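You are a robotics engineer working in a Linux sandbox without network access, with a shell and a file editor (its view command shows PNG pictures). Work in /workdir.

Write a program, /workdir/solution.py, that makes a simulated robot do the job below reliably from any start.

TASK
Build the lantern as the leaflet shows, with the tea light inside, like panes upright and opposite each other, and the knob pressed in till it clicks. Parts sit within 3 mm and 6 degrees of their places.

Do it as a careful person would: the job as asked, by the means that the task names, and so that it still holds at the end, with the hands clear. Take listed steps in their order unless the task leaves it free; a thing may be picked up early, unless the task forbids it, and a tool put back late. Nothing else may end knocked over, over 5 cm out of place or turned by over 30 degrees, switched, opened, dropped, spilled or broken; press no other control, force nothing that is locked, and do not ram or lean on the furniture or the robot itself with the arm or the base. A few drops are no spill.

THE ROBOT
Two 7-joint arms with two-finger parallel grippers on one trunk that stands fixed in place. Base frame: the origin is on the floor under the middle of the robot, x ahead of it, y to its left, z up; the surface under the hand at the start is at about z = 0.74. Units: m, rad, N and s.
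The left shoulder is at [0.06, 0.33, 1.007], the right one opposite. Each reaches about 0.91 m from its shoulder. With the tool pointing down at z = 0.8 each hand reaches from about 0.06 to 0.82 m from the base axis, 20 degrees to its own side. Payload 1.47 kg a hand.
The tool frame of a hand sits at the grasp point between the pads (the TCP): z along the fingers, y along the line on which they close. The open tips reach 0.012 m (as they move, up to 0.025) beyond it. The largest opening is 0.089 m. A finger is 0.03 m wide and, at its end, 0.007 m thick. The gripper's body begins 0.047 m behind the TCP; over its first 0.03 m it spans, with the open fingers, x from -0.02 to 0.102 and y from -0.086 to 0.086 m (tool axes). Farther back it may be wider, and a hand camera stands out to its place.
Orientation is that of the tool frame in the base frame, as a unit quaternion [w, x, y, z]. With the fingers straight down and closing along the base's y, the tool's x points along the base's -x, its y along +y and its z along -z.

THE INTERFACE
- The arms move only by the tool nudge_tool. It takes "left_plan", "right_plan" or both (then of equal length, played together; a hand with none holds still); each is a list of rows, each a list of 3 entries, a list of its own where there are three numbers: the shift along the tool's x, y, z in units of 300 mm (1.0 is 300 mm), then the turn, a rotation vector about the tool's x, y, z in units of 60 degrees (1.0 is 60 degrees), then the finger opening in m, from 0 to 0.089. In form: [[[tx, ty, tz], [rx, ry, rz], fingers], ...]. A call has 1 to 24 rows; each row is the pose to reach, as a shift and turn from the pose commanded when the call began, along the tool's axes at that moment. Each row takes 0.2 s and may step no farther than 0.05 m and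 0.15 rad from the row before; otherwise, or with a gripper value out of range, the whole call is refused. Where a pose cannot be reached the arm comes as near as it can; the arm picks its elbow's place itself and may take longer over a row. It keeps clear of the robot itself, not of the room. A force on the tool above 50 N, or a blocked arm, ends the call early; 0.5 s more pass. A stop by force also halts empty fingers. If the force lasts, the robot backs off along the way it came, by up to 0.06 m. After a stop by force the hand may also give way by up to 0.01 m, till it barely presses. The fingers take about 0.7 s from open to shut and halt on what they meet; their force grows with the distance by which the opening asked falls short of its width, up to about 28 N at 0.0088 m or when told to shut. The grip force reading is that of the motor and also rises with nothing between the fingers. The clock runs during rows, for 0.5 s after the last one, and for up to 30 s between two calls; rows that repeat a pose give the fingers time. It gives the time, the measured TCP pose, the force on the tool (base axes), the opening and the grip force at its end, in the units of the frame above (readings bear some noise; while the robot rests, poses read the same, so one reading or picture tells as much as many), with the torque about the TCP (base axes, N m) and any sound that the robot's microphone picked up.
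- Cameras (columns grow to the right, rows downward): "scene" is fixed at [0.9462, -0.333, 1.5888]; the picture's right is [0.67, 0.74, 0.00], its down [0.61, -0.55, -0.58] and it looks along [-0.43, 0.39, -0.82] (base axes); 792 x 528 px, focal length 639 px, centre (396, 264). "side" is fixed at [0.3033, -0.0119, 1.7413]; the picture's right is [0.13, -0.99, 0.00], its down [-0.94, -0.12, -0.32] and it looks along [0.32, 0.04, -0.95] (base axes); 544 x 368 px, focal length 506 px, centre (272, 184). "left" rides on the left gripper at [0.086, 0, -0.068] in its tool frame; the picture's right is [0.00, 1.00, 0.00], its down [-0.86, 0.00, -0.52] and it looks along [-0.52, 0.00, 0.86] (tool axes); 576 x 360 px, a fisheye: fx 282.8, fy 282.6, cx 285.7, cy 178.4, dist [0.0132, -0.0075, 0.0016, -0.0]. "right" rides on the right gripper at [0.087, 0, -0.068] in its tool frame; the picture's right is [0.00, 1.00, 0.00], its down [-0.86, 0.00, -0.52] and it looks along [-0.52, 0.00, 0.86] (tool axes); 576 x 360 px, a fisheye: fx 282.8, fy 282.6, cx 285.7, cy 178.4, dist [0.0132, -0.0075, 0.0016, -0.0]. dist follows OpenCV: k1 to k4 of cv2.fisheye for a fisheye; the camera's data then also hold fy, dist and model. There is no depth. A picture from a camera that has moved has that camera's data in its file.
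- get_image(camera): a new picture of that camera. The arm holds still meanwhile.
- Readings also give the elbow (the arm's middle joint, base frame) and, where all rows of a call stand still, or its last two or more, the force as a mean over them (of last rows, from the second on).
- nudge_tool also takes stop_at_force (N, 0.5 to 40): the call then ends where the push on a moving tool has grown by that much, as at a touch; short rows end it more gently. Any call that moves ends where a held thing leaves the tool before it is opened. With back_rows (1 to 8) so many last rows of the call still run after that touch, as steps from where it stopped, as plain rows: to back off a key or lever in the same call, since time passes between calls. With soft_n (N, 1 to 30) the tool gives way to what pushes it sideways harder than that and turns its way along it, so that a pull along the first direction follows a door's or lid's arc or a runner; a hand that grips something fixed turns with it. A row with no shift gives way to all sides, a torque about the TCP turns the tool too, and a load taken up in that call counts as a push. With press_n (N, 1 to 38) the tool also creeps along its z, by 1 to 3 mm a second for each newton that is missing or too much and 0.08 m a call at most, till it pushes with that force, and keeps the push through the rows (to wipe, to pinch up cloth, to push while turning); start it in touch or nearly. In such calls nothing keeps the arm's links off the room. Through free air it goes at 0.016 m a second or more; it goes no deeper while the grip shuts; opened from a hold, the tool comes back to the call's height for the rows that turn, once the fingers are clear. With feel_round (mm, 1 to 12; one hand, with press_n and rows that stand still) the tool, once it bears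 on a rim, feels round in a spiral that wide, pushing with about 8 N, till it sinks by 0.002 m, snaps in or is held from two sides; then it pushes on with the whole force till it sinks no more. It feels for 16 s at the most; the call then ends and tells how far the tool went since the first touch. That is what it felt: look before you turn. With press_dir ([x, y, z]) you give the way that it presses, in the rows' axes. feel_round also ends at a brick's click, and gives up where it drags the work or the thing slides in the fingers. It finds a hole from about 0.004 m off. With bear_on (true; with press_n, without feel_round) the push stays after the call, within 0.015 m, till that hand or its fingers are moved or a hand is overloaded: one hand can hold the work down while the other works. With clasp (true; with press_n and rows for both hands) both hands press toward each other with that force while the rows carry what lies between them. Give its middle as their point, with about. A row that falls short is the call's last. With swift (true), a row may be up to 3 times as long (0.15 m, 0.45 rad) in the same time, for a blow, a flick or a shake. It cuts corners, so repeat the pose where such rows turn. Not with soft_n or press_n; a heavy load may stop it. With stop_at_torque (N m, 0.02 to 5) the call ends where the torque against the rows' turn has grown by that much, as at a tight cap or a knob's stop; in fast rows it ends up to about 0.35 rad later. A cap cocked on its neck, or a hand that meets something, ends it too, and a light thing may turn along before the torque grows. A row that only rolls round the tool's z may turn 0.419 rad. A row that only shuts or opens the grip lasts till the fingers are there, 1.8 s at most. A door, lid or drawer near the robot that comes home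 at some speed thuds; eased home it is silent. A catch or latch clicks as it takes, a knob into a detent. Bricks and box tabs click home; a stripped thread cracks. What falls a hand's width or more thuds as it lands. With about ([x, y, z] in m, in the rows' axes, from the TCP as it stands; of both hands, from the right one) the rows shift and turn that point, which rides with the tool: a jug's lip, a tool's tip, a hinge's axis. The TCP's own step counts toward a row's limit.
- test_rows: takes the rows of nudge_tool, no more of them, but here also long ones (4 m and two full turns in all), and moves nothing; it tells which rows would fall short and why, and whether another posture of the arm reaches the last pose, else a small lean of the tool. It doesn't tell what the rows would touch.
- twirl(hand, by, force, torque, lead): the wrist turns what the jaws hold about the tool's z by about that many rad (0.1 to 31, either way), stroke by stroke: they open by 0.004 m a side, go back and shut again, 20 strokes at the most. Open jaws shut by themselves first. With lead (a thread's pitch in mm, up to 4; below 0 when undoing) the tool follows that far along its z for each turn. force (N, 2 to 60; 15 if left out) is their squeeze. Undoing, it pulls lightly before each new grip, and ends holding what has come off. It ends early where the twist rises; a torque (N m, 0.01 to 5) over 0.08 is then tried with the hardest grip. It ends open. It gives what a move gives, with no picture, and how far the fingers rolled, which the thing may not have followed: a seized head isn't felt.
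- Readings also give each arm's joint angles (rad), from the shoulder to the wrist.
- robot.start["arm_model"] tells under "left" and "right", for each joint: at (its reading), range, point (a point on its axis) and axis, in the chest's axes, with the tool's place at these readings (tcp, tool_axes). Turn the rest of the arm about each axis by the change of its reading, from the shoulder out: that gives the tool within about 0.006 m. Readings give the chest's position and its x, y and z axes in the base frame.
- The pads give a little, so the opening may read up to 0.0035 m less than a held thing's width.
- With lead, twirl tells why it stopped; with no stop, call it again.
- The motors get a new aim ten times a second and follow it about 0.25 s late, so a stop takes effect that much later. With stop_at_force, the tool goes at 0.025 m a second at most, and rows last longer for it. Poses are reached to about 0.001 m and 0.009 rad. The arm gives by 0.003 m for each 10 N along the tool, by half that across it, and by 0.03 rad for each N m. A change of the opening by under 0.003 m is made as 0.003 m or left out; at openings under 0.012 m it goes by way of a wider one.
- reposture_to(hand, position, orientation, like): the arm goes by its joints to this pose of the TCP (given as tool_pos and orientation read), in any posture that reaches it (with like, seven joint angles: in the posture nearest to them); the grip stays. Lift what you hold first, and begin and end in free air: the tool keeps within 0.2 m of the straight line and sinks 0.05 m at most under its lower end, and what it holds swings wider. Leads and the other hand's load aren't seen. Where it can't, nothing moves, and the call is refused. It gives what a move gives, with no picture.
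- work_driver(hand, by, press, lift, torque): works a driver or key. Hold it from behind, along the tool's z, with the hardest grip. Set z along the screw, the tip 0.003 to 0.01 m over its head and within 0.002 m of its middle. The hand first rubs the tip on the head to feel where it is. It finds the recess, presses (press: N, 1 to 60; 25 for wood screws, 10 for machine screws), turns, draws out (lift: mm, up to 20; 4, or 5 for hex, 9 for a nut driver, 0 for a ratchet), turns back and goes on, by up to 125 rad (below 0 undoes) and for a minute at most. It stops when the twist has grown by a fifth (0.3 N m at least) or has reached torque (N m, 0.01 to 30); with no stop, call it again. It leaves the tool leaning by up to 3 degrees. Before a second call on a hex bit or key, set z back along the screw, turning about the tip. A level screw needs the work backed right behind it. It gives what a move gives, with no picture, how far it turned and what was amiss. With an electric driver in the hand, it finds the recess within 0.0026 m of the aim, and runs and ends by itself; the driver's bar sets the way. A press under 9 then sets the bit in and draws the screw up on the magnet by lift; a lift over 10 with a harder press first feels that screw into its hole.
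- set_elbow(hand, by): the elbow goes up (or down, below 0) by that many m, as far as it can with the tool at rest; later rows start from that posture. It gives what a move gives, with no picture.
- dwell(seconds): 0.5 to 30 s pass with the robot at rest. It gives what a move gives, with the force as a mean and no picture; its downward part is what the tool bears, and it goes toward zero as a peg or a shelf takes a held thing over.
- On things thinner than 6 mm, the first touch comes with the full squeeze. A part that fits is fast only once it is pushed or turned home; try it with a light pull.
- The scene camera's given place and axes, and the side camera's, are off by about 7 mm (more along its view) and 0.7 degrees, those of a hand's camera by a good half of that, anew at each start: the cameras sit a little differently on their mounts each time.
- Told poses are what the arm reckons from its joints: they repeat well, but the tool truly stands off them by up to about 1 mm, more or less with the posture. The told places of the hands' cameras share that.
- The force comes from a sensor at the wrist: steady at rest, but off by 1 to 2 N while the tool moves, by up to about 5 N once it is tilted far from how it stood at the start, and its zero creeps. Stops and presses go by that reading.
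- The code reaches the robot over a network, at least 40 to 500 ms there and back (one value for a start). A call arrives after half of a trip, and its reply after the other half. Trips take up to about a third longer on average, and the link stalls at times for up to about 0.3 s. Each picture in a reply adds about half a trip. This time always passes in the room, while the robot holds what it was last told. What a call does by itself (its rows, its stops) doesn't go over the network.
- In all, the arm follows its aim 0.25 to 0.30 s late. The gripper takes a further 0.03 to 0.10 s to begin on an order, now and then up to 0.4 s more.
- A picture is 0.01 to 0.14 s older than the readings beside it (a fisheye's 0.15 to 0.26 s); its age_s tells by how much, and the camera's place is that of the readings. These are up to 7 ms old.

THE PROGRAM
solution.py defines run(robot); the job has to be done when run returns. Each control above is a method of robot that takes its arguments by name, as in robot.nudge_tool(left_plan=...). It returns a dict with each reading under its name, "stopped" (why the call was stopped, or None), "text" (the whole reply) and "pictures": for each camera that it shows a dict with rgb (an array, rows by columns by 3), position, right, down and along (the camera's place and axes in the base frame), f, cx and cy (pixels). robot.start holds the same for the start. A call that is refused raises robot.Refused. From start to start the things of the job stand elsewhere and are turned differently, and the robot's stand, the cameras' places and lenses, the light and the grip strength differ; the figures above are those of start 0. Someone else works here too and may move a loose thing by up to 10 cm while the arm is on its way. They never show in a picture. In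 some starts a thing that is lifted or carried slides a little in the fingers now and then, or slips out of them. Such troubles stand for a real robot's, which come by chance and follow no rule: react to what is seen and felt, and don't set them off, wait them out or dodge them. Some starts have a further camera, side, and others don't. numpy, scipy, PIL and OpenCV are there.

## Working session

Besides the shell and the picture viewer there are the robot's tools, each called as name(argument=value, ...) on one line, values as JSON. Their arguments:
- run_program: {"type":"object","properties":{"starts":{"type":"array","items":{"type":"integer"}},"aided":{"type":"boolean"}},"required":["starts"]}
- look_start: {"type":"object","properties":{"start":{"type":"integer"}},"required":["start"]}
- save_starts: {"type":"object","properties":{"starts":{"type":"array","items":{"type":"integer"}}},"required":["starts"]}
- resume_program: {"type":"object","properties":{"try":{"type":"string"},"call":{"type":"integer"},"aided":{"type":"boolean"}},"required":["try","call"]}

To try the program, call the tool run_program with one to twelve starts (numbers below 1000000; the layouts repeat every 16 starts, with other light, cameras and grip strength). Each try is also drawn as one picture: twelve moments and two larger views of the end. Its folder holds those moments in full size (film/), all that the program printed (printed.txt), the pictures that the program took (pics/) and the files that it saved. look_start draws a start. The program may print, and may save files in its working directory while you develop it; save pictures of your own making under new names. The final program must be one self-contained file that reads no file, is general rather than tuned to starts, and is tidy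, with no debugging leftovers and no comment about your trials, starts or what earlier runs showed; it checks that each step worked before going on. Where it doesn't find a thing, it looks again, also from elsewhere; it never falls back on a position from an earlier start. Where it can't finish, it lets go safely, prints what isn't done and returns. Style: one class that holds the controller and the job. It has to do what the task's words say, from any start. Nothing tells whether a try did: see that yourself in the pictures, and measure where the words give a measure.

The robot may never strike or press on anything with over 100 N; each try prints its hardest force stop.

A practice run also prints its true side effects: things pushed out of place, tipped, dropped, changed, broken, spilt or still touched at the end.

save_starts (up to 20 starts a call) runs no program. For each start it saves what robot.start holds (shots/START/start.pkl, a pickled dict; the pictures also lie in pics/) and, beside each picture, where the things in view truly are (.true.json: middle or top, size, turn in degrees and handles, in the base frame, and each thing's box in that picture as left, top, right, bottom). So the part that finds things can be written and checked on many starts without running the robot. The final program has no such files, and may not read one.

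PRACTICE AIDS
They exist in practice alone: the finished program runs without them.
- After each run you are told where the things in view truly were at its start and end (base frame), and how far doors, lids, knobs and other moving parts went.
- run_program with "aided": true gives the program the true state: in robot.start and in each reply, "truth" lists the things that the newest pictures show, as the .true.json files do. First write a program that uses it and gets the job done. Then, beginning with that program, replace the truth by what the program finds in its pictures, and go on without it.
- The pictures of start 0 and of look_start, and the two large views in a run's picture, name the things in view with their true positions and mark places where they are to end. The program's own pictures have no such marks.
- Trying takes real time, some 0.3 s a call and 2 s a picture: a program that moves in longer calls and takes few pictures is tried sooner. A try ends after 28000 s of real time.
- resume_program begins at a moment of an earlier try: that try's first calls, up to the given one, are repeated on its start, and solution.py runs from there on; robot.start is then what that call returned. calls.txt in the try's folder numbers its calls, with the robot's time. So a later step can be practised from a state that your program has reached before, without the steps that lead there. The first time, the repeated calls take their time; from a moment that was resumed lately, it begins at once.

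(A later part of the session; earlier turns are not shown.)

```bash
cd /workdir; ls runs/034_start109 runs/034_start110; tail -20 runs/034_start109/log.txt; echo ----; tail -20 runs/034_start109/printed.txt; echo; tail -5 runs/034_start109/calls.txt; echo ----; tail -20 runs/034_start110/log.txt; tail runs/034_start110/printed.txt; tail -5 runs/034_start110/calls.txt; free -m; wc -l src/*.py
```

```text
runs/034_start109:
calls.pkl
calls.txt
film
film.png
fits.pkl
log.txt
pics
printed.txt
solution.py

runs/034_start110:
calls.pkl
calls.txt
film
film.png
fits.pkl
log.txt
pics
printed.txt
solution.py
#33 t=73.7 nudge_tool right n=9 {} p=[441.8  47.8 943. ] w=88.8 F=[-0.1, 0.5, 0.3]  
#34 pic right
      fit base v=5 q=0.98 at [521.94  42.35 740.14] moved [-8.14 -5.21  0.14] turned [-0.05 -0.09 -0.99] ERR [-0.07 -0.65  0.17] yaw 0.5 tilt 0.1/0
      fit base v=9 q=0.93 at [521.92  42.34 740.2 ] moved [-0.02 -0.01  0.05] turned [ 0.03 -0.06 -0.26] ERR [-0.1  -0.66  0.22] yaw 0.3 tilt 0.2/0
#35 t=79.6 nudge_tool right n=24 {} p=[ 471.2 -429.2 1007.9] w=88.8 F=[0.0, 0.2, 0.1]  
#36 t=82.8 nudge_tool right n=13 {} p=[ 369.7 -540.  1060.4] w=88.8 F=[0.2, 0.2, 0.5]  
#37 t=87.2 nudge_tool left n=18 {} p=[566.  118.6 943.1] w=88.8 F=[0.1, 0.1, 0.1]  
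#38 pic left
#39 t=91.2 nudge_tool left n=16 {} p=[552.6  16.4 958.4] w=88.8 F=[0.4, -0.3, 0.0]  
#40 pic left
#41 t=95.3 nudge_tool left n=16 {} p=[463.7  -5.8 927.9] w=88.8 F=[0.4, -0.4, -0.2]  
#42 pic left
#43 t=98.4 nudge_tool left n=11 {} p=[438.4  72.5 943.4] w=88.8 F=[0.8, -0.3, 0.3]  
#44 pic left
#45 t=103.3 nudge_tool left n=20 {} p=[537.4 -44.9 943.8] w=88.8 F=[0.3, -0.4, 0.2]  
#46 pic left
      fit base v=5 q=0.98 at [522.19  43.16 740.  ] moved [ 0.27  0.82 -0.2 ] turned [-0.01  0.06 -0.2 ] ERR [0.18 0.17 0.02] yaw 0.1 tilt 0.1/0
      fit base v=11 q=0.92 at [522.14  43.08 739.74] moved [-0.05 -0.08 -0.25] turned [-0.14  0.05  0.29] ERR [ 0.13  0.11 -0.23] yaw 0.3 tilt 0.2/0
< calibrate 3.6s 
> take_stock []
----

42 95.4 s get_image
43 98.4 s nudge_tool
44 98.5 s get_image
45 103.3 s nudge_tool
46 103.3 s get_image
----
#34 pic right
      fit base v=5 q=0.99 at [677.63   5.81 739.33] moved [ 0.73 -2.13 -0.67] turned [0.01 0.05 0.24] ERR [-0.36 -0.2  -0.65] yaw -0.6 tilt 0.0/0
      fit base v=9 q=0.96 at [677.81   5.84 738.68] moved [ 0.17  0.04 -0.65] turned [ 0.06 -0.08  0.87] ERR [-0.2  -0.17 -1.3 ] yaw 0.3 tilt 0.1/0
#35 t=99.4 nudge_tool right n=24 {} p=[ 456.8 -487.2 1042.1] w=88.7 F=[-0.2, -0.3, -0.1]  
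#36 t=102.3 nudge_tool right n=9 {} p=[ 369.2 -539.9 1060.5] w=88.7 F=[0.0, -0.3, 0.0]  
#37 t=108.0 nudge_tool left n=23 {} p=[675.9   8.5 962.3] w=88.7 F=[0.1, 0.6, 0.2]  
#38 pic left
#39 t=113.7 nudge_tool left n=18 {} p=[693.6  93.3 942. ] w=88.7 F=[-0.2, 0.2, 0.4]  
#40 pic left
#41 t=117.9 nudge_tool left n=10 {} p=[619.7  54.1 926.2] w=88.7 F=[0.2, 0.1, 0.6]  
#42 pic left
#43 t=124.9 nudge_tool left n=24 {} p=[615.1 -20.6 935. ] w=88.7 F=[0.4, 0.2, 0.3]  
#44 t=128.9 nudge_tool left n=15 {} p=[610.4 -51.4 941.9] w=88.7 F=[-0.1, 0.0, 0.6]  
#45 pic left
#46 t=132.2 nudge_tool left n=6 {} p=[594.  -24.6 941.3] w=88.7 F=[0.4, 0.1, 0.1]  
#47 pic left
      fit base v=5 q=0.99 at [677.52   5.38 738.89] moved [-0.29 -0.46  0.21] turned [-0.05  0.09 -0.19] ERR [-0.47 -0.62 -1.09] yaw 0.1 tilt 0.1/0
      fit base v=11 q=0.92 at [677.5    5.39 739.18] moved [-0.01  0.01  0.3 ] turned [-0.14 -0.04  0.09] ERR [-0.49 -0.6  -0.79] yaw 0.2 tilt 0.1/0
< calibrate 3.8s 
> take_stock []
43 124.9 s nudge_tool
44 128.9 s nudge_tool
45 129.5 s get_image
46 132.2 s nudge_tool
47 132.7 s get_image
               total        used        free      shared  buff/cache   available
Mem:            3984         362        3247          13         615        3622
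Swap:              0           0           0
   188 src/10_head.py
    33 src/20_parts.py
   124 src/25_kinds.py
   283 src/30_vision.py
   131 src/40_arm.py
   417 src/50_class.py
   634 src/60_job.py
  1810 total
```

```bash
cd /workdir; cat src/30_vision.py
```

```text
FINGER = shape((slab(30, 7, -19, 0, (0, 3.5)), BLACK, BLACK), (slab(30, 12.5, -43, -19, (0, 6.25)), BLACK, BLACK),
               (slab(30, 16, -43, -42, (0, 8)) + slab(30, 43, -70, -62, (0, 21.5)), BLACK, BLACK))
PALM = shape((slab(42, 104, -80, -47), BLACK, BLACK), (slab(84, 116, -160, -75, corner=20), BLACK, BLACK),
             (slab(32, 50, -135, -80, (-50, 0)), BLACK, BLACK), (lathed((52, -300), (52, -160), sides=8), BLACK, BLACK))
CAMERA = shape((slab(84, 70, -115, -47, (62, 0)), BLACK, BLACK))


def gripper(tool, opening, camera=True):
    finger = pose((0, opening / 2, finger_tip(opening)))
    pieces = [(FINGER, tool @ finger), (FINGER, tool @ yawed(180) @ finger), (PALM, tool)] + [(CAMERA, tool)] * camera
    return [Record(shape=form, pose=where) for form, where in pieces]


def sigmoid(x):
    return 1 / (1 + np.exp(-np.clip(x, -30, 30)))


def read_colours(view, rgb):
    """Gives a view its picture, balanced on the table's colour, and each pixel's likeness to each material."""
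    height, width = rgb.shape[:2]
    eye = view.pose[:3, 3]
    rays = rays_of(view, np.stack(np.mgrid[1:height:3, 1:width:3][::-1], -1))
    hidden = np.isfinite(cast(view.rig, eye, rays.reshape(-1, 3))[0]).reshape(rays.shape[:2])
    hidden |= rays @ view.pose[:3, 2] < 0.5
    ground = eye + rays * ((TABLE - eye[2]) / np.minimum(rays[..., 2:], -0.01))
    smooth = cv2.GaussianBlur(rgb.astype(np.float32), (0, 0), 0.8) + 0.5
    logs = np.log(smooth[1::3, 1::3])
    chroma, tint = logs[..., ::2] - logs[..., 1:2], np.array([0.02, -0.1])
    bare = ~hidden & (logs[..., 1] > np.percentile(logs[..., 1], 90) - 0.9)
    near = bare & (abs(ground[..., 0] - 570) < 200) & (abs(ground[..., 1]) < 600)
    for window in (0.11, 0.05, 0.03):
        alike = norm(chroma - tint, axis=-1) < window
        alike &= near if (near & alike).sum() > 300 else bare
        tint = np.median(chroma[alike], 0) if alike.any() else tint
    table = np.exp((np.median(logs[..., 1][alike]) if alike.any() else 5) + np.insert(tint, 1, 0)).astype(np.float32)
    view.image = rgb / table
    view.hidden = cv2.resize(ndimage.binary_dilation(hidden).astype(np.uint8), (width, height)) > 0
    logs = np.log(smooth / table + 0.05)
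    level = logs[..., 1]
    r, b = logs[..., 0] - level, logs[..., 2] - level
    red, green = sigmoid((r + 0.55 * b - 0.27) / 0.025), sigmoid((-r - 0.15 * b - 0.07) / 0.015)
    green *= smooth[..., 0] < 235  # a glint on brass looks greenish once its red is clipped
    brass = sigmoid((-b - 0.39 - 0.12 * sigmoid((-level - 0.95) / 0.08)) / 0.03) * (1 - green)
    wood = sigmoid((r - 0.3 * b - 0.125) / 0.018) * (1 - red) * (1 - green) * (1 - brass)
    pale = sigmoid((level - 3 * b - 3.45 * r + 0.48) / 0.08)
    black = sigmoid((-level - 1.75) / 0.12)
    plain = np.clip(1 - wood - red - green - brass, 0, 1) * sigmoid((level + 1) / 0.1)
    weight = cv2.resize(plain, None, fx=0.25, fy=0.25, interpolation=cv2.INTER_AREA) + 1e-4
    around = cv2.GaussianBlur(weight * cv2.resize(level, weight.shape[::-1]), (0, 0), 7) / cv2.GaussianBlur(weight, (0, 0), 7)
    white = plain * sigmoid((level - cv2.resize(around, (width, height)) + 3 * (r + b) - 0.14) / 0.05)
    view.belief = np.stack([wood * pale, wood * (1 - pale) * (1 - black), red, green, white, brass, plain, black], -1)


def in_picture(view, pixels, margin=4):
    return ((pixels > margin) & (pixels < np.array(view.image.shape[1::-1]) - 1 - margin)).all(-1)


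def look_up(table, pixels, *channel):
    columns = np.clip(pixels[..., 0].round().astype(int), 0, table.shape[1] - 1)
    return table[(np.clip(pixels[..., 1].round().astype(int), 0, table.shape[0] - 1), columns, *channel)]


def expected_edges(view, thing, scenery):
    """The edge samples of a thing that part two materials in a view: points, normals and the two colours."""
    eye, edges = view.pose[:3, 3], thing.shape.edges
    sight = moved(inv(thing.pose), eye) - edges[:, :3]
    first, second = (sight * edges[:, 6:9]).sum(1) > 0, (sight * edges[:, 9:12]).sum(1) > 0
    edges = edges[(first != second) | (first & (edges[:, 12] != edges[:, 13]))]
    points = moved(thing.pose, edges[:, :3])
    pixels = project(view, points)
    along = project(view, moved(thing.pose, edges[:, :3] + 0.2 * edges[:, 3:6])) - pixels
    keep = in_picture(view, pixels, 6)
    points, pixels, normals = points[keep], pixels[keep], unit(along[keep])[:, ::-1] * (1, -1)
    probes = pixels[:, None] + np.array([0, -2.0, -0.5, 0.5, 2.0])[:, None] * normals[:, None]
    depth, colour = (a.reshape(-1, 5) for a in cast(scenery + view.rig, eye, rays_of(view, probes).reshape(-1, 3)))
    keep = ((depth[:, 0] > norm(points - eye, axis=1) - 0.7) & (colour[:, 1] == colour[:, 2])
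            & (colour[:, 3] == colour[:, 4]) & (colour[:, 2] != colour[:, 3]) & (colour[:, 2:4].min(1) < PLAIN))
    return points[keep], normals[keep], colour[keep, 2:4]


def trace_edges(view, pixels, normals, colours, reach):
    """Seeks each edge along its normal: the offset in pixels, its likeness to the one expected, its bright side."""
    steps = np.arange(-reach - 2, reach + 2.1, 0.5)
    line = pixels[:, None] + steps[:, None] * normals[:, None]
    profile = sum(sample(view.image, line + k * normals[:, None, ::-1] * (1, -1)) for k in (-1, 0, 1)) / 3
    slope = ndimage.gaussian_filter1d(profile, 1.3, axis=1, order=1, mode='nearest')
    strength = norm(slope, axis=2)
    before, after = (look_up(view.belief, line, colours[:, k:k + 1]) for k in (0, 1))
    known = colours < PLAIN
    likeness = np.maximum((before[:, :-8] - before[:, 8:]) * known[:, :1], (after[:, 8:] - after[:, :-8]) * known[:, 1:])
    middle = strength[:, 4:-4]
    peaks = (middle >= strength[:, 3:-5]) & (middle >= strength[:, 5:-3])
    score = np.clip(likeness, 0, 1) * peaks * np.sqrt(middle) * np.exp(-0.5 * (steps[4:-4] / (reach + 1)) ** 2)
    rows, best = np.arange(len(pixels)), score.argmax(1)
    a, b, c = (strength[rows, best + k] for k in (3, 4, 5))
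    offset = steps[best + 4] + 0.25 * np.clip((a - c) / np.minimum(a - 2 * b + c, -1e-9), -1, 1)
    return offset, (likeness * peaks)[rows, best], np.sign(slope[rows, best + 4].sum(1))


def fit(group, scenery, views, spread, reaches=(6, 3, 2), axes=None, mount=None):
    """Moves a group of things as one until their edges lie on those in the views.

    spread is the doubt about the present pose: shifts and turns in the given axes. With mount, the
    camera's seat on the hand is adjusted as well. Returns the share of edge samples that agree.
    """
    if axes is None:
        axes = pose(moved(group[0].pose, group[0].shape.middle))
    scenery = group + [thing for thing in scenery if not among(thing, group)]
    starts = [inv(axes) @ thing.pose for thing in group]
    stiffness = 1 / np.r_[spread, 0.3, (4, 4, 8, 0.8, 0.8, 0.8) if mount is not None else [1e-6] * 6] ** 2
    state, support = np.zeros(13), 0.0
    for reach in reaches:
        centre, marks = axes @ pose(state[:3], state[3:6]), []
        for view in views:
            found = [expected_edges(view, thing, scenery) for thing in group]
            points, normals, colours = (np.concatenate(column) for column in zip(*found))
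            if len(points) > 3:
                pixels = project(view, points)
                offset, likeness, bright = trace_edges(view, pixels, normals, colours, reach)
                marks.append((view, moved(inv(centre), points), normals, (pixels * normals).sum(1) + offset,
                              np.clip(likeness * 2 - 0.3, 0, 1), bright))
        if not marks:
            return 0.0
        for scale in np.geomspace(reach / 2, reach / 5, 4):
            matrix, vector, agree = np.diag(stiffness), -stiffness * state, []
            for view, local, normals, seen, trust, bright in marks:
                points = moved(centre, local)
                across = (project(view, points + 0.1 * np.eye(4, 3, -1)[:, None]) * normals).sum(2)
                miss, gradient = seen - across[0] - state[6] * bright, (across[1:] - across[0]).T / 0.1
                levers = [np.radians(np.cross(points - about[:3, 3], gradient)) for about in (centre, view.pose)]
                rows = np.c_[gradient @ axes[:3, :3], levers[0] @ axes[:3, :3], bright,
                             -gradient @ view.pose[:3, :3], -levers[1] @ view.pose[:3, :3]]
                weight = trust / (1 + (miss / scale) ** 2) ** 1.5 * min(1, 25 / len(miss)) / 0.2 ** 2
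                matrix += rows.T @ (rows * weight[:, None])
                vector += rows.T @ (miss * weight)
                agree.append((trust > 0.3) & (abs(miss) < 1.1))
            state += np.linalg.solve(matrix, vector)
            centre, support = axes @ pose(state[:3], state[3:6]), np.concatenate(agree)
            for view in views if mount is not None else ():
                view.pose = view.told @ mount @ pose(state[7:10], state[10:])
        for thing, start in zip(group, starts):
            thing.pose = centre @ start
    if mount is not None:
        mount[:] = mount @ pose(state[7:10], state[10:])
    return support.sum() / (len(support) + 4)


def visible(view, points, scenery):
    sight = points - view.pose[:3, 3]
    return in_picture(view, project(view, points)) & (
        cast(scenery + view.rig, view.pose[:3, 3], unit(sight))[0] > norm(sight, axis=1) - 1)


def filling(thing, scenery, views):
    """The share of a thing's visible skin that has the colour it should have, and how much of its skin shows in all."""
    chosen = np.flatnonzero(thing.shape.tints < PLAIN)[:250]
    points, total, count = moved(thing.pose, thing.shape.skin[chosen]), 0.0, 1.0
    for view in views:
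        facing = -(unit(points - view.pose[:3, 3]) * (thing.shape.normals[chosen] @ thing.pose[:3, :3].T)).sum(1)
        weight = np.clip(facing, 0, 1) * visible(view, points, scenery + [thing])
        total += weight @ look_up(view.belief, project(view, points), thing.shape.tints[chosen])
        count += weight.sum()
    return total / count, count / len(chosen)


def carve(views, known, height, step=4.0):
    """For each material and each cell over the table that the known things don't hide: how well all views agree on it."""
    low, high = (340, -560, TABLE + 2), (860, 660, TABLE + height)
    cells = np.stack(np.meshgrid(*[np.arange(a, b, step, np.float32) for a, b in zip(low, high)], indexing='ij'), -1)
    points = cells.reshape(-1, 3)
    total, count = np.zeros((len(points), PLAIN), np.float32), np.zeros(len(points), np.float32)
    for view in views:
        shown = np.stack([cv2.dilate(view.belief[..., k], np.ones((3, 3))) for k in range(PLAIN)], -1)
        evidence = np.log(np.minimum(shown + 0.2 * (1 - view.belief[..., PLAIN:BLACK]) + 0.02, 1))
        rays = rays_of(view, 3.0 * np.stack(np.indices(view.hidden[::3, ::3].shape)[::-1], -1))
        depth = ndimage.minimum_filter(cast(known, view.pose[:3, 3], rays.reshape(-1, 3))[0].reshape(rays.shape[:2]), 2)
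        ranges = norm(points - view.pose[:3, 3], axis=1)
        near = np.flatnonzero(ranges < 600)
        pixels = project(view, points[near])
        seen = in_picture(view, pixels, 1) & ~look_up(view.hidden, pixels) & (ranges[near] < look_up(depth, pixels / 3))
        total[near[seen]] += look_up(evidence, pixels[seen])
        count[near[seen]] += 1
    agreement = np.exp(total / np.maximum(count, 1)[:, None]) * (count[:, None] >= 2)
    return Record(points=points, agreement=agreement, size=np.array(cells.shape[:3]), low=np.array(low), step=step)


def outline_scores(form, poses, views):
    """For many poses of a shape: how well its outline parts its own colour from the rest in the views."""
    probes, total, count = form.probes, 0.0, 25.0
    colours = probes[:, 15].astype(int)
    for view in views:
        eye = np.einsum('hji,hj->hi', poses[:, :3, :3], view.pose[:3, 3] - poses[:, :3, 3])
        first, second = (eye @ n.T > (n * probes[:, 6:9]).sum(1) for n in (probes[:, 9:12], probes[:, 12:15]))
        rows, columns = np.nonzero(np.where(probes[:, 16] > 0, first, first != second) & (norm(eye, axis=1) < 620)[:, None])
        inner, outer = (project(view, (probes[:, k:k + 3] @ poses[:, :3, :3].transpose(0, 2, 1))[rows, columns]
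                                + poses[rows, :3, 3]) for k in (0, 3))
        seen = in_picture(view, outer, 1) & ~look_up(view.hidden, inner)
        own = look_up(view.belief, inner, colours[columns])
        total += np.bincount(rows, seen * own * (1 - 0.9 * look_up(view.belief, outer, colours[columns])), len(poses))
        count += np.bincount(rows, seen, len(poses))
    return total / count


def propose(space, name, attitudes):
    """Poses at which a thing lies within carved space; attitudes are (turn, height of its origin or None)."""
    form = shape_of(name, attitudes[0][0])
    heights = form.skin @ attitudes[0][0][2, :3]
    tints = sorted(set(form.tints[form.tints < PLAIN]), key=lambda tint: -heights[form.tints == tint].max())
    strides = np.array([space.size[1] * space.size[2], space.size[2], 1])
    seeds = np.flatnonzero(space.agreement[:, tints[0]] > 0.3)
    cells, poses, scores = np.stack(np.unravel_index(seeds, space.size), 1), [np.zeros((0, 4, 4))], [[]]
    for turn, height in attitudes:
        skin, shown = moved(turn, form.skin), form.normals @ turn[2, :3] > -0.5
        own = np.flatnonzero(shown & (form.tints == tints[0]))
        crown = own[norm((skin[own] - (*skin.mean(0)[:2], skin[own, 2].max() - 7)) * (0.1, 0.1, 1), axis=1).argmin()]
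        inner = np.concatenate([np.flatnonzero(shown & (form.tints == tint))[:50 // len(tints)] for tint in tints])
        origins = space.points[seeds] - skin[crown]
        if height is None:
            chosen = np.flatnonzero(origins[:, 2] + skin[:, 2].min() > TABLE - 5)
            chosen = chosen[::len(chosen) * len(attitudes) // 600000 + 1]
        else:
            chosen = np.flatnonzero(abs(origins[:, 2] - height) <= space.step / 2)
            origins[:, 2] = height
        at = cells[chosen, None] + ((skin[inner] - skin[crown]) / space.step).round().astype(int)
        score = space.agreement[np.clip(at, 0, space.size - 1) @ strides, form.tints[inner]].mean(1)
        poses.append(np.tile(turn, ((score > 0.25).sum(), 1, 1)))
        poses[-1][:, :3, 3] = origins[chosen[score > 0.25]]
        scores.append(score[score > 0.25])
    scores = np.concatenate(scores)
    return np.concatenate(poses)[np.argsort(-scores - 0.25 * np.random.default_rng(0).random(len(scores)))[:20000]]


def best_poses(form, poses, views, count, jitter):
    """The few distinct poses that suit the views best, each improved by random trials of the given size."""
    draw, scores, result = np.random.default_rng(0), outline_scores(form, poses, views), []
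    middles = poses[:, :3, :3] @ form.middle + poses[:, :3, 3]
    while len(result) < count and len(scores) and scores.max() > 0.08:
        best = poses[scores.argmax()]
        scores[norm(middles - moved(best, form.middle), axis=1) < 14] = 0
        for size in (1, 0.7, 0.4):
            steps = np.r_[np.zeros((1, 6)), draw.normal(size=(50, 6))] * jitter * size
            trials, middle = np.tile(np.eye(4), (len(steps), 1, 1)), pose(moved(best, form.middle))
            trials[:, :3, :3], trials[:, :3, 3] = Rotation.from_rotvec(steps[:, 3:], degrees=True).as_matrix(), steps[:, :3]
            trials = middle @ trials @ inv(middle) @ best
            marks = outline_scores(form, trials, views)
            best = trials[marks.argmax()]
        result.append((marks.max(), best))
    return [best for _, best in sorted(result, key=lambda entry: -entry[0])]


def groove_turn(post, scenery, views):
    """The turn about a post's length that brings its own x and y onto its two grooved faces, and how sure that is."""
    across, heights, marks = np.arange(-6.5, 6.6, 0.5), np.arange(8, 100, 4.0), np.zeros(4)
    face = np.stack(np.broadcast_arrays(9.0, across, heights[:, None]), -1)
    for view, side in itertools.product(views, range(4)):
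        frame = post.pose @ yawed(90 * side)
        points = moved(frame, face)
        sight = moved(inv(frame), view.pose[:3, 3]) - (9, 0, 70)
        clear = visible(view, points[:, 3::10].reshape(-1, 3), scenery).reshape(len(heights), -1).all(1)
        pixels = project(view, points[clear])
        if clear.sum() >= 8 and sight[0] > 0.15 * norm(sight):
            profile = np.log(np.maximum(sample(view.image, pixels), 0) + 0.05)
            flanks = profile[:, :5].mean(1, keepdims=True) + profile[:, -5:].mean(1, keepdims=True)
            stripe = norm(np.median(profile[:, 8:-8] - flanks / 2, 0), axis=1).max()
            width = norm(pixels[:, -1] - pixels[:, 0], axis=1).mean()
            marks[side] += np.clip(np.log(stripe / 0.25 + 1e-3), -1, 1) * min(1, width / 16) ** 2
    pairs = marks + np.roll(marks, -1)
    return 90 * pairs.argmax(), pairs.max() - np.sort(pairs)[-2]


def upside_down(pane, scenery, views):
    """Whether a pane's motif points down: spots that it should cover have the pane's colour, and their mirror images don't."""
    mark = 0.0
    for view in views:
        sight = unit(moved(inv(pane.pose), view.pose[:3, 3]) - pane.shape.middle)
        spots = np.array([(side * x, 1.5 * np.sign(sight[1]), z) for x, z in MOTIFS[pane.kind] for side in (-1, 1)])
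        pairs = moved(pane.pose, [spots, (0, 0, 104) + spots * (1, 1, -1)])
        coloured = look_up(view.belief, project(view, pairs), pane.shape.tints[0])
        seen = visible(view, pairs[0], scenery) & visible(view, pairs[1], scenery)
        mark += abs(sight[1]) * np.mean(seen * (coloured[0] - coloured[1]))
    return mark > 0.1
```

```bash
cd /workdir; cat src/50_class.py
```

```text
class LanternBuilder:
    """Drives the robot through the leaflet. A step that goes wrong raises RuntimeError and is begun afresh."""

    def __init__(self, robot):
        self.robot, self.reading = robot, robot.start
        self.arms = {hand: arm_of(robot.start, hand) for hand in HANDS}
        self.aim = {hand: self.tool(hand) for hand in HANDS}
        self.jaws = {hand: min(89.0, self.width(hand)) for hand in HANDS}
        self.mount = {hand: np.eye(4) for hand in HANDS}
        self.held, self.errand, self.dice = dict.fromkeys(HANDS), None, np.random.default_rng(0)
        self.things, self.homes, self.base, self.focus, self.tare = [], [], None, None, 0.0
        self.calibrated = self.surveyed = self.settled = self.clicked = self.finished = False
        self.slots = [Record(kind=name, pose=where, part=None) for name, where in LEAFLET]
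        self.setbacks = [0] * (len(self.slots) + 1)

    # ---- Readings and motion

    def tool(self, hand):
        result = pose(np.array(self.reading[hand + '_tool_pos']) * 1000)
        result[:3, :3] = Rotation.from_quat(np.roll(self.reading[hand + '_orientation'], -1)).as_matrix()
        return result

    def width(self, hand):
        return self.reading[hand + '_width'] * 1000

    def joints(self, hand):
        return np.array(self.reading[hand + '_joint angles'])

    def note(self, hand, reading, goal):
        """Takes in the reply to a move. Returns whether the hand got to its goal."""
        self.reading = reading
        self.clicked |= 'snap' in reading['text'] or 'click' in reading['text']
        error = inv(goal) @ self.tool(hand)
        arrived = not reading['stopped'] and norm(error[:3, 3]) < 4 and norm(turn_of(error)) < 2.5
        self.aim[hand] = goal @ pose(error[:3, 3] / 2, turn_of(error) / 2) if arrived else self.tool(hand)
        for side, part in self.held.items():
            if part is not None:
                part.pose = self.tool(side) @ part.grip
                part.shape, self.focus = shape_of(part.kind, part.pose), part.pose[:2, 3]
                if self.width(side) < max(part.width - 6, part.width / 3):
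                    self.held[side], self.things = None, self.scenery(part)
                    raise RuntimeError(f'the {part.kind} slipped out of the fingers')
        if 'blocked' in str(reading['stopped']):
            raise RuntimeError(f'the {hand} arm was blocked')
        return arrived

    def follow(self, hand, way, **options):
        """Leads a hand through a list of poses. Returns whether it got to the last."""
        for first in range(0, len(way), 24):
            rows = inv(self.aim[hand]) @ np.array(way[first:first + 24])
            plan = [[(row[:3, 3] / 300).tolist(), (turn_of(row) / 60).tolist(), self.jaws[hand] / 1000] for row in rows]
            reading = self.robot.nudge_tool(**{hand + '_plan': plan}, **options)
            if not self.note(hand, reading, self.aim[hand] @ rows[-1]):
                return False
        return True

    def line(self, start, goal, step):
        turn, shift = turn_of(inv(start) @ goal), (goal - start)[:3, 3]
        count = int(max(norm(shift) / step, norm(turn) / 6)) + 1
        return [pose(shift * share) @ start @ pose(turn=turn * share) for share in np.arange(1, count + 1) / count]

    def straight(self, hand, goal, step=15, **options):
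        way = self.line(self.aim[hand], goal, step)
        return self.follow(hand, way + way[-1:] * (not options), **options)

    def set_jaws(self, hand, opening):
        self.jaws[hand] = float(opening)
        self.follow(hand, [self.aim[hand]] * 3)

    # ---- Keeping clear

    def scenery(self, without=None):
        return [thing for thing in self.things if thing is not without]

    def obstacles(self, hand, without=None):
        other = other_hand(hand)
        return [thing for thing in self.scenery(without) if thing is not self.held[hand]] + gripper(
            self.tool(other), self.width(other))

    def clearance(self, hand, tool, opening):
        part = self.held[hand]
        sags = {0, KINDS[part.kind].sag} if part else ()
        load = [Record(shape=part.shape, pose=raised(-sag) @ tool @ part.grip) for sag in sags]
        return gap_between(gripper(tool, self.width(hand) if part else opening) + load, self.obstacles(hand))

    def elbow_room(self, hand, joints, drop=0):
        """For rows of joint angles: the gap to the other arm, also when that has sunk by drop."""
        other = other_hand(hand)
        theirs = limbs(self.arms[other], self.joints(other)[None])[0]
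        theirs = np.vstack([theirs - (0, 0, drop * share, 0) for share in (0, 0.5, 1)])
        own = limbs(self.arms[hand], joints)[:, :, None]
        return (norm(own[..., :3] - theirs[:, :3], axis=-1) - own[..., 3] - theirs[:, 3]).min((1, 2))

    def route(self, hand, goal, berth, drop):
        """The lowest way to a pose that gives all things a berth and leaves the arm room to sink by drop; or None."""
        arm, start, now, obstacles = self.arms[hand], self.tool(hand), self.joints(hand), self.obstacles(hand)
        ends = np.r_[solve(arm, goal[None]), solve_from(arm, goal[None], now[None])]
        costs = np.nan_to_num(strain(ends) + 2 * abs(ends - now).max(1), nan=1e9)
        costs[headroom(arm, np.nan_to_num(ends), obstacles, drop) < 5] = 1e9
        opening = max(self.width(hand), self.jaws[hand])
        tight = [(tool[:3, 3], self.clearance(hand, tool, opening) - 2) for tool in (start, goal)]
        spill = 25 + max(overreach(gripper(tool, opening)) for tool in (start, goal))

        def room(joints):
            return np.minimum(self.elbow_room(hand, joints), headroom(arm, joints, obstacles)).min()

        def clear(tool):
            margin = min(berth, *[gap + 0.25 * norm(tool[:3, 3] - at) for at, gap in tight])
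            return self.clearance(hand, tool, opening) >= margin and overreach(gripper(tool, opening)) < spill

        for aside, end in itertools.product((0, 120, 240), ends[np.argsort(costs)][np.sort(costs) < 1e9]):
            for level in min(start[2, 3], goal[2, 3]) + np.array([0, 20, 45, 75, 110, 160, 220, 290]):
                stops = [*self.climb(arm, start, now, level, aside), *self.climb(arm, goal, end, level, aside)[::-1]]
                if np.isnan(stops).any():
                    continue
                joints = np.vstack([np.linspace(a, b, int(abs(b - a).max() / 0.01) + 2) for a, b in zip(stops, stops[1:])])
                way = forward(arm, joints)[0]
                if room(joints[::4]) > min(5, room(now[None]) - 5) and all(map(clear, thinned(way, 24, 6))):
                    return thinned(way, 45, 8) + [goal, goal]
        return None

    def climb(self, arm, tool, joints, level, aside):
        """Postures that raise a pose to a level, move it aside towards the arm's own side and draw it into reach."""
        shoulder = arm.points[0]
        shift = np.array([0, np.clip(shoulder[1] - tool[1, 3], -aside, aside), max(0, level - tool[2, 3])])
        if not shift.any():
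            return [joints]
        inward, count = unit((shoulder - tool[:3, 3]) * (1, 1, 0)), int(norm(shift) // 70) + 1
        trials = np.array([pose(inward * pull + shift * step / count) @ tool
                           for step in range(1, count + 1) for pull in range(0, 150, 15)])
        found = solve_from(arm, trials, np.tile(joints, (len(trials), 1))).reshape(count, -1, 7)
        return [joints, *[postures[np.isnan(postures[:, 0]).argmin()] for postures in found]]

    def reach(self, hand, goals, drop=0):
        """Goes to the first of some poses that has a clear way. Returns whether it got to one."""
        for _ in range(3):
            way = next(filter(None, (self.route(hand, goal, berth, drop) for berth in (25, 10, 4) for goal in goals)), None)
            if way is None or self.follow(hand, way):
                return way is not None
            if self.reading['stopped']:
                raise RuntimeError(f'the {hand} hand was held up on its way')
        return False

    def travel(self, hand, goal, drop):
        """Goes to a pose from which the hand is to sink by drop. In a tight place it comes in along its fingers."""
        self.park(other_hand(hand))
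        entries = itertools.takewhile(lambda tool: self.clearance(hand, tool, self.jaws[hand]) > 0.5,
                                      (goal @ raised(-back) for back in range(15, 80, 15)))
        arrived = self.reach(hand, [goal], drop) or (self.reach(hand, list(entries), drop) and self.straight(hand, goal, 5))
        if not arrived or headroom(self.arms[hand], self.joints(hand)[None], self.obstacles(hand), drop) < -5:
            raise RuntimeError(f'the {hand} hand has no clear way')

    def resting_pose(self, hand):
        side = 1 if hand == 'left' else -1
        return downward(180 + 60 * side, 0, (370, 540 * side, TABLE + 320))

    def park(self, hand):
        """Takes an empty hand out of the way; if the other one bars its way, that goes first."""
        for side in (hand, other_hand(hand), hand):
            if self.held[hand] is None and self.held[side] is None and not self.parked(hand):
                self.reach(side, [self.resting_pose(side)])

    def parked(self, hand):
        return norm((self.tool(hand) - self.resting_pose(hand))[:3, 3]) < 20

    def way_out(self, hand):
        """The direction in which to lift the held part: straight up, unless it lies aslant under something."""
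        part, obstacles = self.held[hand], self.obstacles(hand)
        pieces = gripper(self.tool(hand), part.width) + [part]
        ways = [UP] + [moved(yawed(yaw) @ pose(turn=(0, slant, 0)), UP) for slant in (25, 50) for yaw in range(0, 360, 45)]

        def snags(way):
            stages = [[Record(shape=piece.shape, pose=pose(step * way) @ piece.pose) for piece in pieces]
                      for step in range(6, 100, 8)]
            return sum(gap_between(stage, obstacles, 1) < -0.3 for stage in stages)

        return min(ways, key=snags) if abs(part.pose[2, 2]) < 0.97 and snags(UP) else UP

    def lift(self, hand, least, way=UP):
        """Raises the held part until it is clear of all things. The base is only eased off the table."""
        rises = (rise for rise in range(least, 170, 10) if self.clearance(hand, pose(rise * way) @ self.aim[hand], 0) > 12)
        rise = next(rises, 35)
        self.straight(hand, pose(way * (1 if self.held[hand] is self.base else rise)) @ self.aim[hand], 6)

    def withdraw(self):
        """Frees the hands from whatever they are close to, and parks the empty ones."""
        for hand in HANDS:
            if self.held[hand]:
                self.lift(hand, 0)
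            elif self.jaws[hand] == 0 or self.clearance(hand, self.tool(hand), self.width(hand)) < 12:
                self.set_jaws(hand, min(89, self.width(hand) + 8))
                self.straight(hand, raised(10) @ self.aim[hand] @ raised(-40), 8)
        for hand in HANDS:
            self.park(hand)

    def unfold(self, hand):
        """Takes an arm that is high above the table to its resting pose, with the elbow up and the wrist untwisted."""
        goal = self.resting_pose(hand)
        with contextlib.suppress(self.robot.Refused):
            self.note(hand, self.robot.reposture_to(
                hand=hand, position=(goal[:3, 3] / 1000).tolist(), like=solve(self.arms[hand], goal[None])[0].tolist(),
                orientation=np.roll(Rotation.from_matrix(goal[:3, :3]).as_quat(), 1).tolist()), goal)

    # ---- Looking

    def look(self, hand):
        picture = self.robot.get_image(camera=hand)['pictures'][hand]
        told = pose(np.array(picture['position']) * 1000)
        told[:3, :3] = Rotation.from_matrix(np.array([picture[k] for k in ('right', 'down', 'along')]).T).as_matrix()
        view = Record(hand=hand, told=told, pose=told @ self.mount[hand], lens=np.r_[picture['dist'][::-1], 1],
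                      focal=np.array([picture['f'], picture['fy']]), centre=np.array([picture['cx'], picture['cy']]),
                      rig=[piece for side in HANDS for piece in gripper(self.tool(side), self.width(side), side != hand)])
        read_colours(view, picture['rgb'])
        return view

    def vantages(self, hand, target, span, pitches=(12, 0, -14), views=(), subject=None, across=(0, 0, 0), floor=0, drop=0):
        """The best few tool poses from which the camera sees a point from about a range.

        It looks from other sides than the views did, and square to the direction across. The subject is in
        plain sight. The hand is no lower than floor, and leaves the other hand room to sink by drop.
        """
        tools = np.array([downward(yaw, pitch, target) @ pose((-86, 0, 68) - np.array([-0.42, 0, 0.91]) * span * factor)
                          for yaw in range(0, 360, 20) for pitch in pitches for factor in (1, 1.25)])
        postures, eyes = solve(self.arms[hand], tools), tools[:, :3] @ (86, 0, -68, 1)
        costs = strain(postures) + 9 * abs(postures - self.joints(hand)).max(1) + 40 * np.log(norm(eyes - target, axis=1))
        costs += 70 * (unit((eyes - target) * (1, 1, 0)) @ across) ** 2
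        room = self.elbow_room(hand, np.nan_to_num(postures), drop)
        costs += np.where(room < 15, np.nan, 0.7 * np.maximum(0, 70 - room))
        for view in views:
            apart = np.degrees(np.arccos(np.clip(unit(eyes - target) @ unit(view.pose[:3, 3] - target), -1, 1)))
            costs += 1.5 * np.maximum(0, 45 - apart)
        for k in np.flatnonzero(np.isfinite(costs)):
            if tools[k, 2, 3] < floor or self.clearance(hand, tools[k], 89) < 30 or overreach(gripper(tools[k], 89)) > 5:
                costs[k] = np.nan
            elif subject is not None:
                rays = moved(subject.pose, subject.shape.skin[:80]) - eyes[k]
                hidden = cast(self.obstacles(hand, subject), eyes[k], unit(rays))[0] < norm(rays, axis=1) - 2
                weights = np.exp(-norm(rays + eyes[k] - target, axis=1) / 30)
                costs[k] += 120 * hidden @ weights / weights.sum()
        return tools[np.argsort(costs)[:min(6, np.isfinite(costs).sum())]]

    def observe(self, hand, target, spans, views=(), **wishes):
        """The given views and new pictures of a point, from one range after another."""
        views, self.jaws[hand] = list(views), 89.0
        for span in spans:
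            if self.reach(hand, self.vantages(hand, target, span, views=views, **wishes)):
                views.append(self.look(hand))
        return views

    def inspect(self, hand, thing, spans=(190, 190), views=()):
        across = thing.pose[:3, :3] @ (0.8 * thing.kind.endswith('pane'), 0, 0.8 * (thing.kind == 'post'))
        return self.observe(hand, moved(thing.pose, thing.shape.middle), spans, views, subject=thing, across=across)

    def stretch(self, hand, point):
        return norm(point[..., :2] - self.arms[hand].points[0, :2], axis=-1)

    def free_hand(self, point):
        """The empty hand that is nearest to a point, with the other one out of its way."""
        hand = min(HANDS, key=lambda side: (self.held[side] is not None, self.stretch(side, point)))
        self.park(other_hand(hand))
        return hand

    def overview(self, places, spans):
        """Pictures of places on the table from high above."""
        targets = [np.array([x, y, TABLE]) for x, y in places]
        return [view for at in targets for view in self.observe(self.free_hand(at), at, spans, floor=TABLE + min(spans) - 130)]

    def new_thing(self, name, where, doubt):
        return Record(kind=name, shape=shape_of(name, where), pose=where, doubt=doubt, snags=0)

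    def measure(self, thing, views, reaches=(5, 3, 2), doubt=None):
        """Refines a thing's pose. Returns how well it then agrees with the views, from 0 to 1."""
        views = [view for view in views if norm((view.pose - thing.pose)[:3, 3]) < 560]
        support = fit([thing], self.things, views, thing.doubt if doubt is None else doubt, reaches)
        return support * min(1, filling(thing, self.scenery(thing), views)[0] / (0.4 if thing.kind == 'tea light' else 0.65))

    def overlaps(self, thing):
        points = moved(thing.pose, thing.shape.skin[:200])
        return any((distance(other.shape, moved(inv(other.pose), points))
                    < (3 if KINDS[other.kind] is KINDS[thing.kind] else -1)).mean() > 0.25 for other in self.things)

    def hunches(self, name):
        """Poses at which a thing would be in its slot, or in a row with or under the posts and panes found so far."""
        poses = [self.base.pose @ slot.pose for slot in self.open_slots() if self.base and slot.kind == name]
        for thing in self.things:
            upright = thing.pose[2, 2] > 0.99
            if upright and thing.kind == 'post' and name == 'post block':
                poses += [levelled(thing.pose, TABLE) @ yawed(turn) @ pose((shift, 0, 0))
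                          for turn in (0, 90) for shift in range(-104, 105, 52)]
            if upright and thing.kind.endswith('pane') and name == 'pane block':
                poses += [levelled(thing.pose, TABLE) @ yawed(90, (0, shift, 0)) for shift in range(-75, 76, 50)]
            if upright and thing.kind.endswith('pane') and name.endswith('pane'):
                poses += [levelled(thing.pose, TABLE + 5) @ pose((0, shift, 0)) for shift in range(-150, 151, 50)]
        return np.reshape(poses, (-1, 4, 4))

    def search(self, name, families, views, least):
        """Adds those things of a kind that show in the views. Each family holds likely poses and the doubt about them."""
        found = []
        for poses, doubt in [family for family in families if len(family[0])]:
            form = shape_of(name, poses[0])
            for other in self.things:
                if other.kind in (name, 'frame', 'base') and len(poses):
                    middles = moved(inv(other.pose), poses[:, :3, :3] @ form.middle + poses[:, :3, 3])
                    poses = poses[distance(other.shape, middles) > (8 if other.kind == name or doubt != ANY_WAY else 0)]
            for where in best_poses(form, poses[:2500], views, self.missing(name) + 2, np.minimum(doubt, (2, 2, 2, 5, 5, 5))):
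                thing = self.new_thing(name, where, doubt)
                found.append((self.measure(thing, views, (4, 2.5, 2)) - 0.06 * (doubt == ANY_WAY), thing))
        for agreement, thing in sorted(found, key=lambda entry: -entry[0]):
            if self.missing(name) > 0 and agreement > least and not self.overlaps(thing):
                self.things.append(thing)

    def missing(self, name):
        return KINDS[name].count - sum(thing.kind == name for thing in self.things)

    def wanted(self):
        return [name for name, spec in KINDS.items() if spec.rests and self.missing(name) > 0]

    def take_stock(self, views):
        """Searches for all things that are not known: as they were laid out and, after a mishap, in any attitude."""
        known = list(self.things)
        space = carve(views, known, 200 if known else 132)
        for least in (0.3, 0.36, 0.45):
            for name in self.wanted():
                lean = 2 if name.endswith(' pane') or name == 'knob' else 0.3
                doubt = (3, 3, 0.5, lean, lean, 8)
                self.search(name, [(self.hunches(name), doubt)], views, least)
                if self.missing(name) > 0:
                    fallen = [(propose(space, name, attitudes), ANY_WAY) for attitudes in mishaps(name) if known]
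                    self.search(name, [(propose(space, name, KINDS[name].rests), doubt)] + fallen, views, least)
            for thing in [thing for thing in self.things if not among(thing, known)][::-1]:
                if self.measure(thing, views, (4, 2.5, 2)) < 0.45:
                    self.things = self.scenery(thing)
        for frame in self.loose('frame'):
            if abs(frame.pose[2, 3] - TABLE - 14) < 3 and not among(frame, known):
                self.things = [thing for thing in self.things if thing.kind != 'frame rest']
                self.things.append(self.new_thing('frame rest', raised(-14) @ frame.pose, None))

    def loose(self, name):
        return [thing for thing in self.things if thing.kind == name and not among(thing, self.lantern()[1:])]

    def confirm_loose(self, views):
        """Forgets the loose things that should show in the views and don't."""
        in_use = self.lantern() + list(self.held.values())
        for thing in [thing for thing in self.things if thing.doubt and not among(thing, in_use)]:
            trial, others = Record(**vars(thing)), self.scenery(thing)
            if filling(thing, others, [view for view in views if norm((view.pose - thing.pose)[:3, 3]) < 480])[1] > 0.4:
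                self.things = others
                if self.measure(trial, views) > 0.4:
                    self.things.append(thing)
                    if abs(moved(trial.pose - thing.pose, thing.shape.skin)).max() >= 2.5:
                        thing.pose = trial.pose

    def find_lantern(self, views):
        """Measures the lantern anew; if it has been moved, finds its base and takes the parts on it along."""
        group, before = self.lantern(), self.base.pose
        shown = filling(self.base, self.things, views)[1]
        if shown < 0.1 or fit(group, self.things, views, (3, 3, 0.3, 0.1, 0.1, 3)) > 0.45:
            return
        self.things = [thing for thing in self.things if not among(thing, group)]
        poses = propose(carve(views, self.things, 15), 'base', KINDS['base'].rests)
        poses, found = poses[norm((poses - before)[:, :3, 3], axis=1) < 140], [before]
        for where in best_poses(SHAPES['base'], poses[:2500], views, 3, (3, 3, 0, 0, 0, 3)):
            found.append(min((where @ yawed(turn) for turn in QUARTERS), key=lambda trial: norm(turn_of(inv(before) @ trial))))
        self.things, marks = self.things + group, []
        for where in found:
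            carry(group, where)
            marks.append((fit(group, self.things, views, (3, 3, 0.3, 0.1, 0.1, 3)), self.base.pose))
        carry(group, max(marks, key=lambda mark: mark[0])[1])

    def survey(self):
        """Brings the list of things up to date: looks where it last worked, then over ever more of the table."""
        self.withdraw()
        sweeps = [([(x + self.dice.uniform(-15, 15), y) for y in (450, 250, 50, -300, -100)], (400, 400))
                  for x in (600, 440, 730)]
        views = []
        for places, spans in [([self.focus], (400, 330, 330, 330, 400))] * (self.focus is not None) + sweeps:
            views = views[-14:] + self.overview(places, spans)
            if not self.calibrated:
                self.calibrate(views)
            if self.base is not None:
                self.find_lantern(views)
                self.confirm_lantern(views)
            self.confirm_loose(views)
            self.take_stock(views)
            self.base = next((thing for thing in self.things if thing.kind == 'base'), None)
            if not self.wanted():
                break
        if self.base is None:
            raise RuntimeError('the base is not to be seen')
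        self.surveyed = True

    def lantern(self):
        return [self.base] + [slot.part for slot in self.slots if slot.part is not None]

    def calibrate(self, views):
        """Finds how each camera really sits on its hand, from pictures of the base."""
        space = carve(views, [], 15)
        poses = propose(space, 'base', KINDS['base'].rests)[:2500]
        cells = ((poses[:, :3, 3] + (0, 0, 12) - space.low) / space.step).round().astype(int)
        solid = space.agreement[np.ravel_multi_index(cells.T, space.size, mode='clip'), LIGHT] > 0.4
        found = best_poses(SHAPES['base'], poses[solid], views, 3, (3, 3, 0, 0, 0, 3))
        if not found:
            raise RuntimeError('the base is not to be seen')
        base = self.new_thing('base', found[0], None)
        for hand in HANDS[::-1]:
            self.park(other_hand(hand))
            close = self.observe(hand, moved(base.pose, (0, 0, 14)), (300, 240, 280, 240, 240), floor=TABLE + 175)
            mount, far = np.eye(4), [view for view in views if view.hand == hand]
            if len(close) < 3 or fit([base], [], close, (8, 8, 0.3, 0.1, 0.1, 4), (14, 9, 5, 3, 2, 2), mount=mount) < 0.75:
                raise RuntimeError('the pictures of the base disagree')
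            for view in far:
                view.pose = view.told @ mount
            fit([base], [], close + far, (8, 8, 0.3, 0.1, 0.1, 4), (8, 5, 3, 2, 2), mount=mount)
            self.mount[hand] = mount
            views += close[::2]
        self.calibrated = True
```

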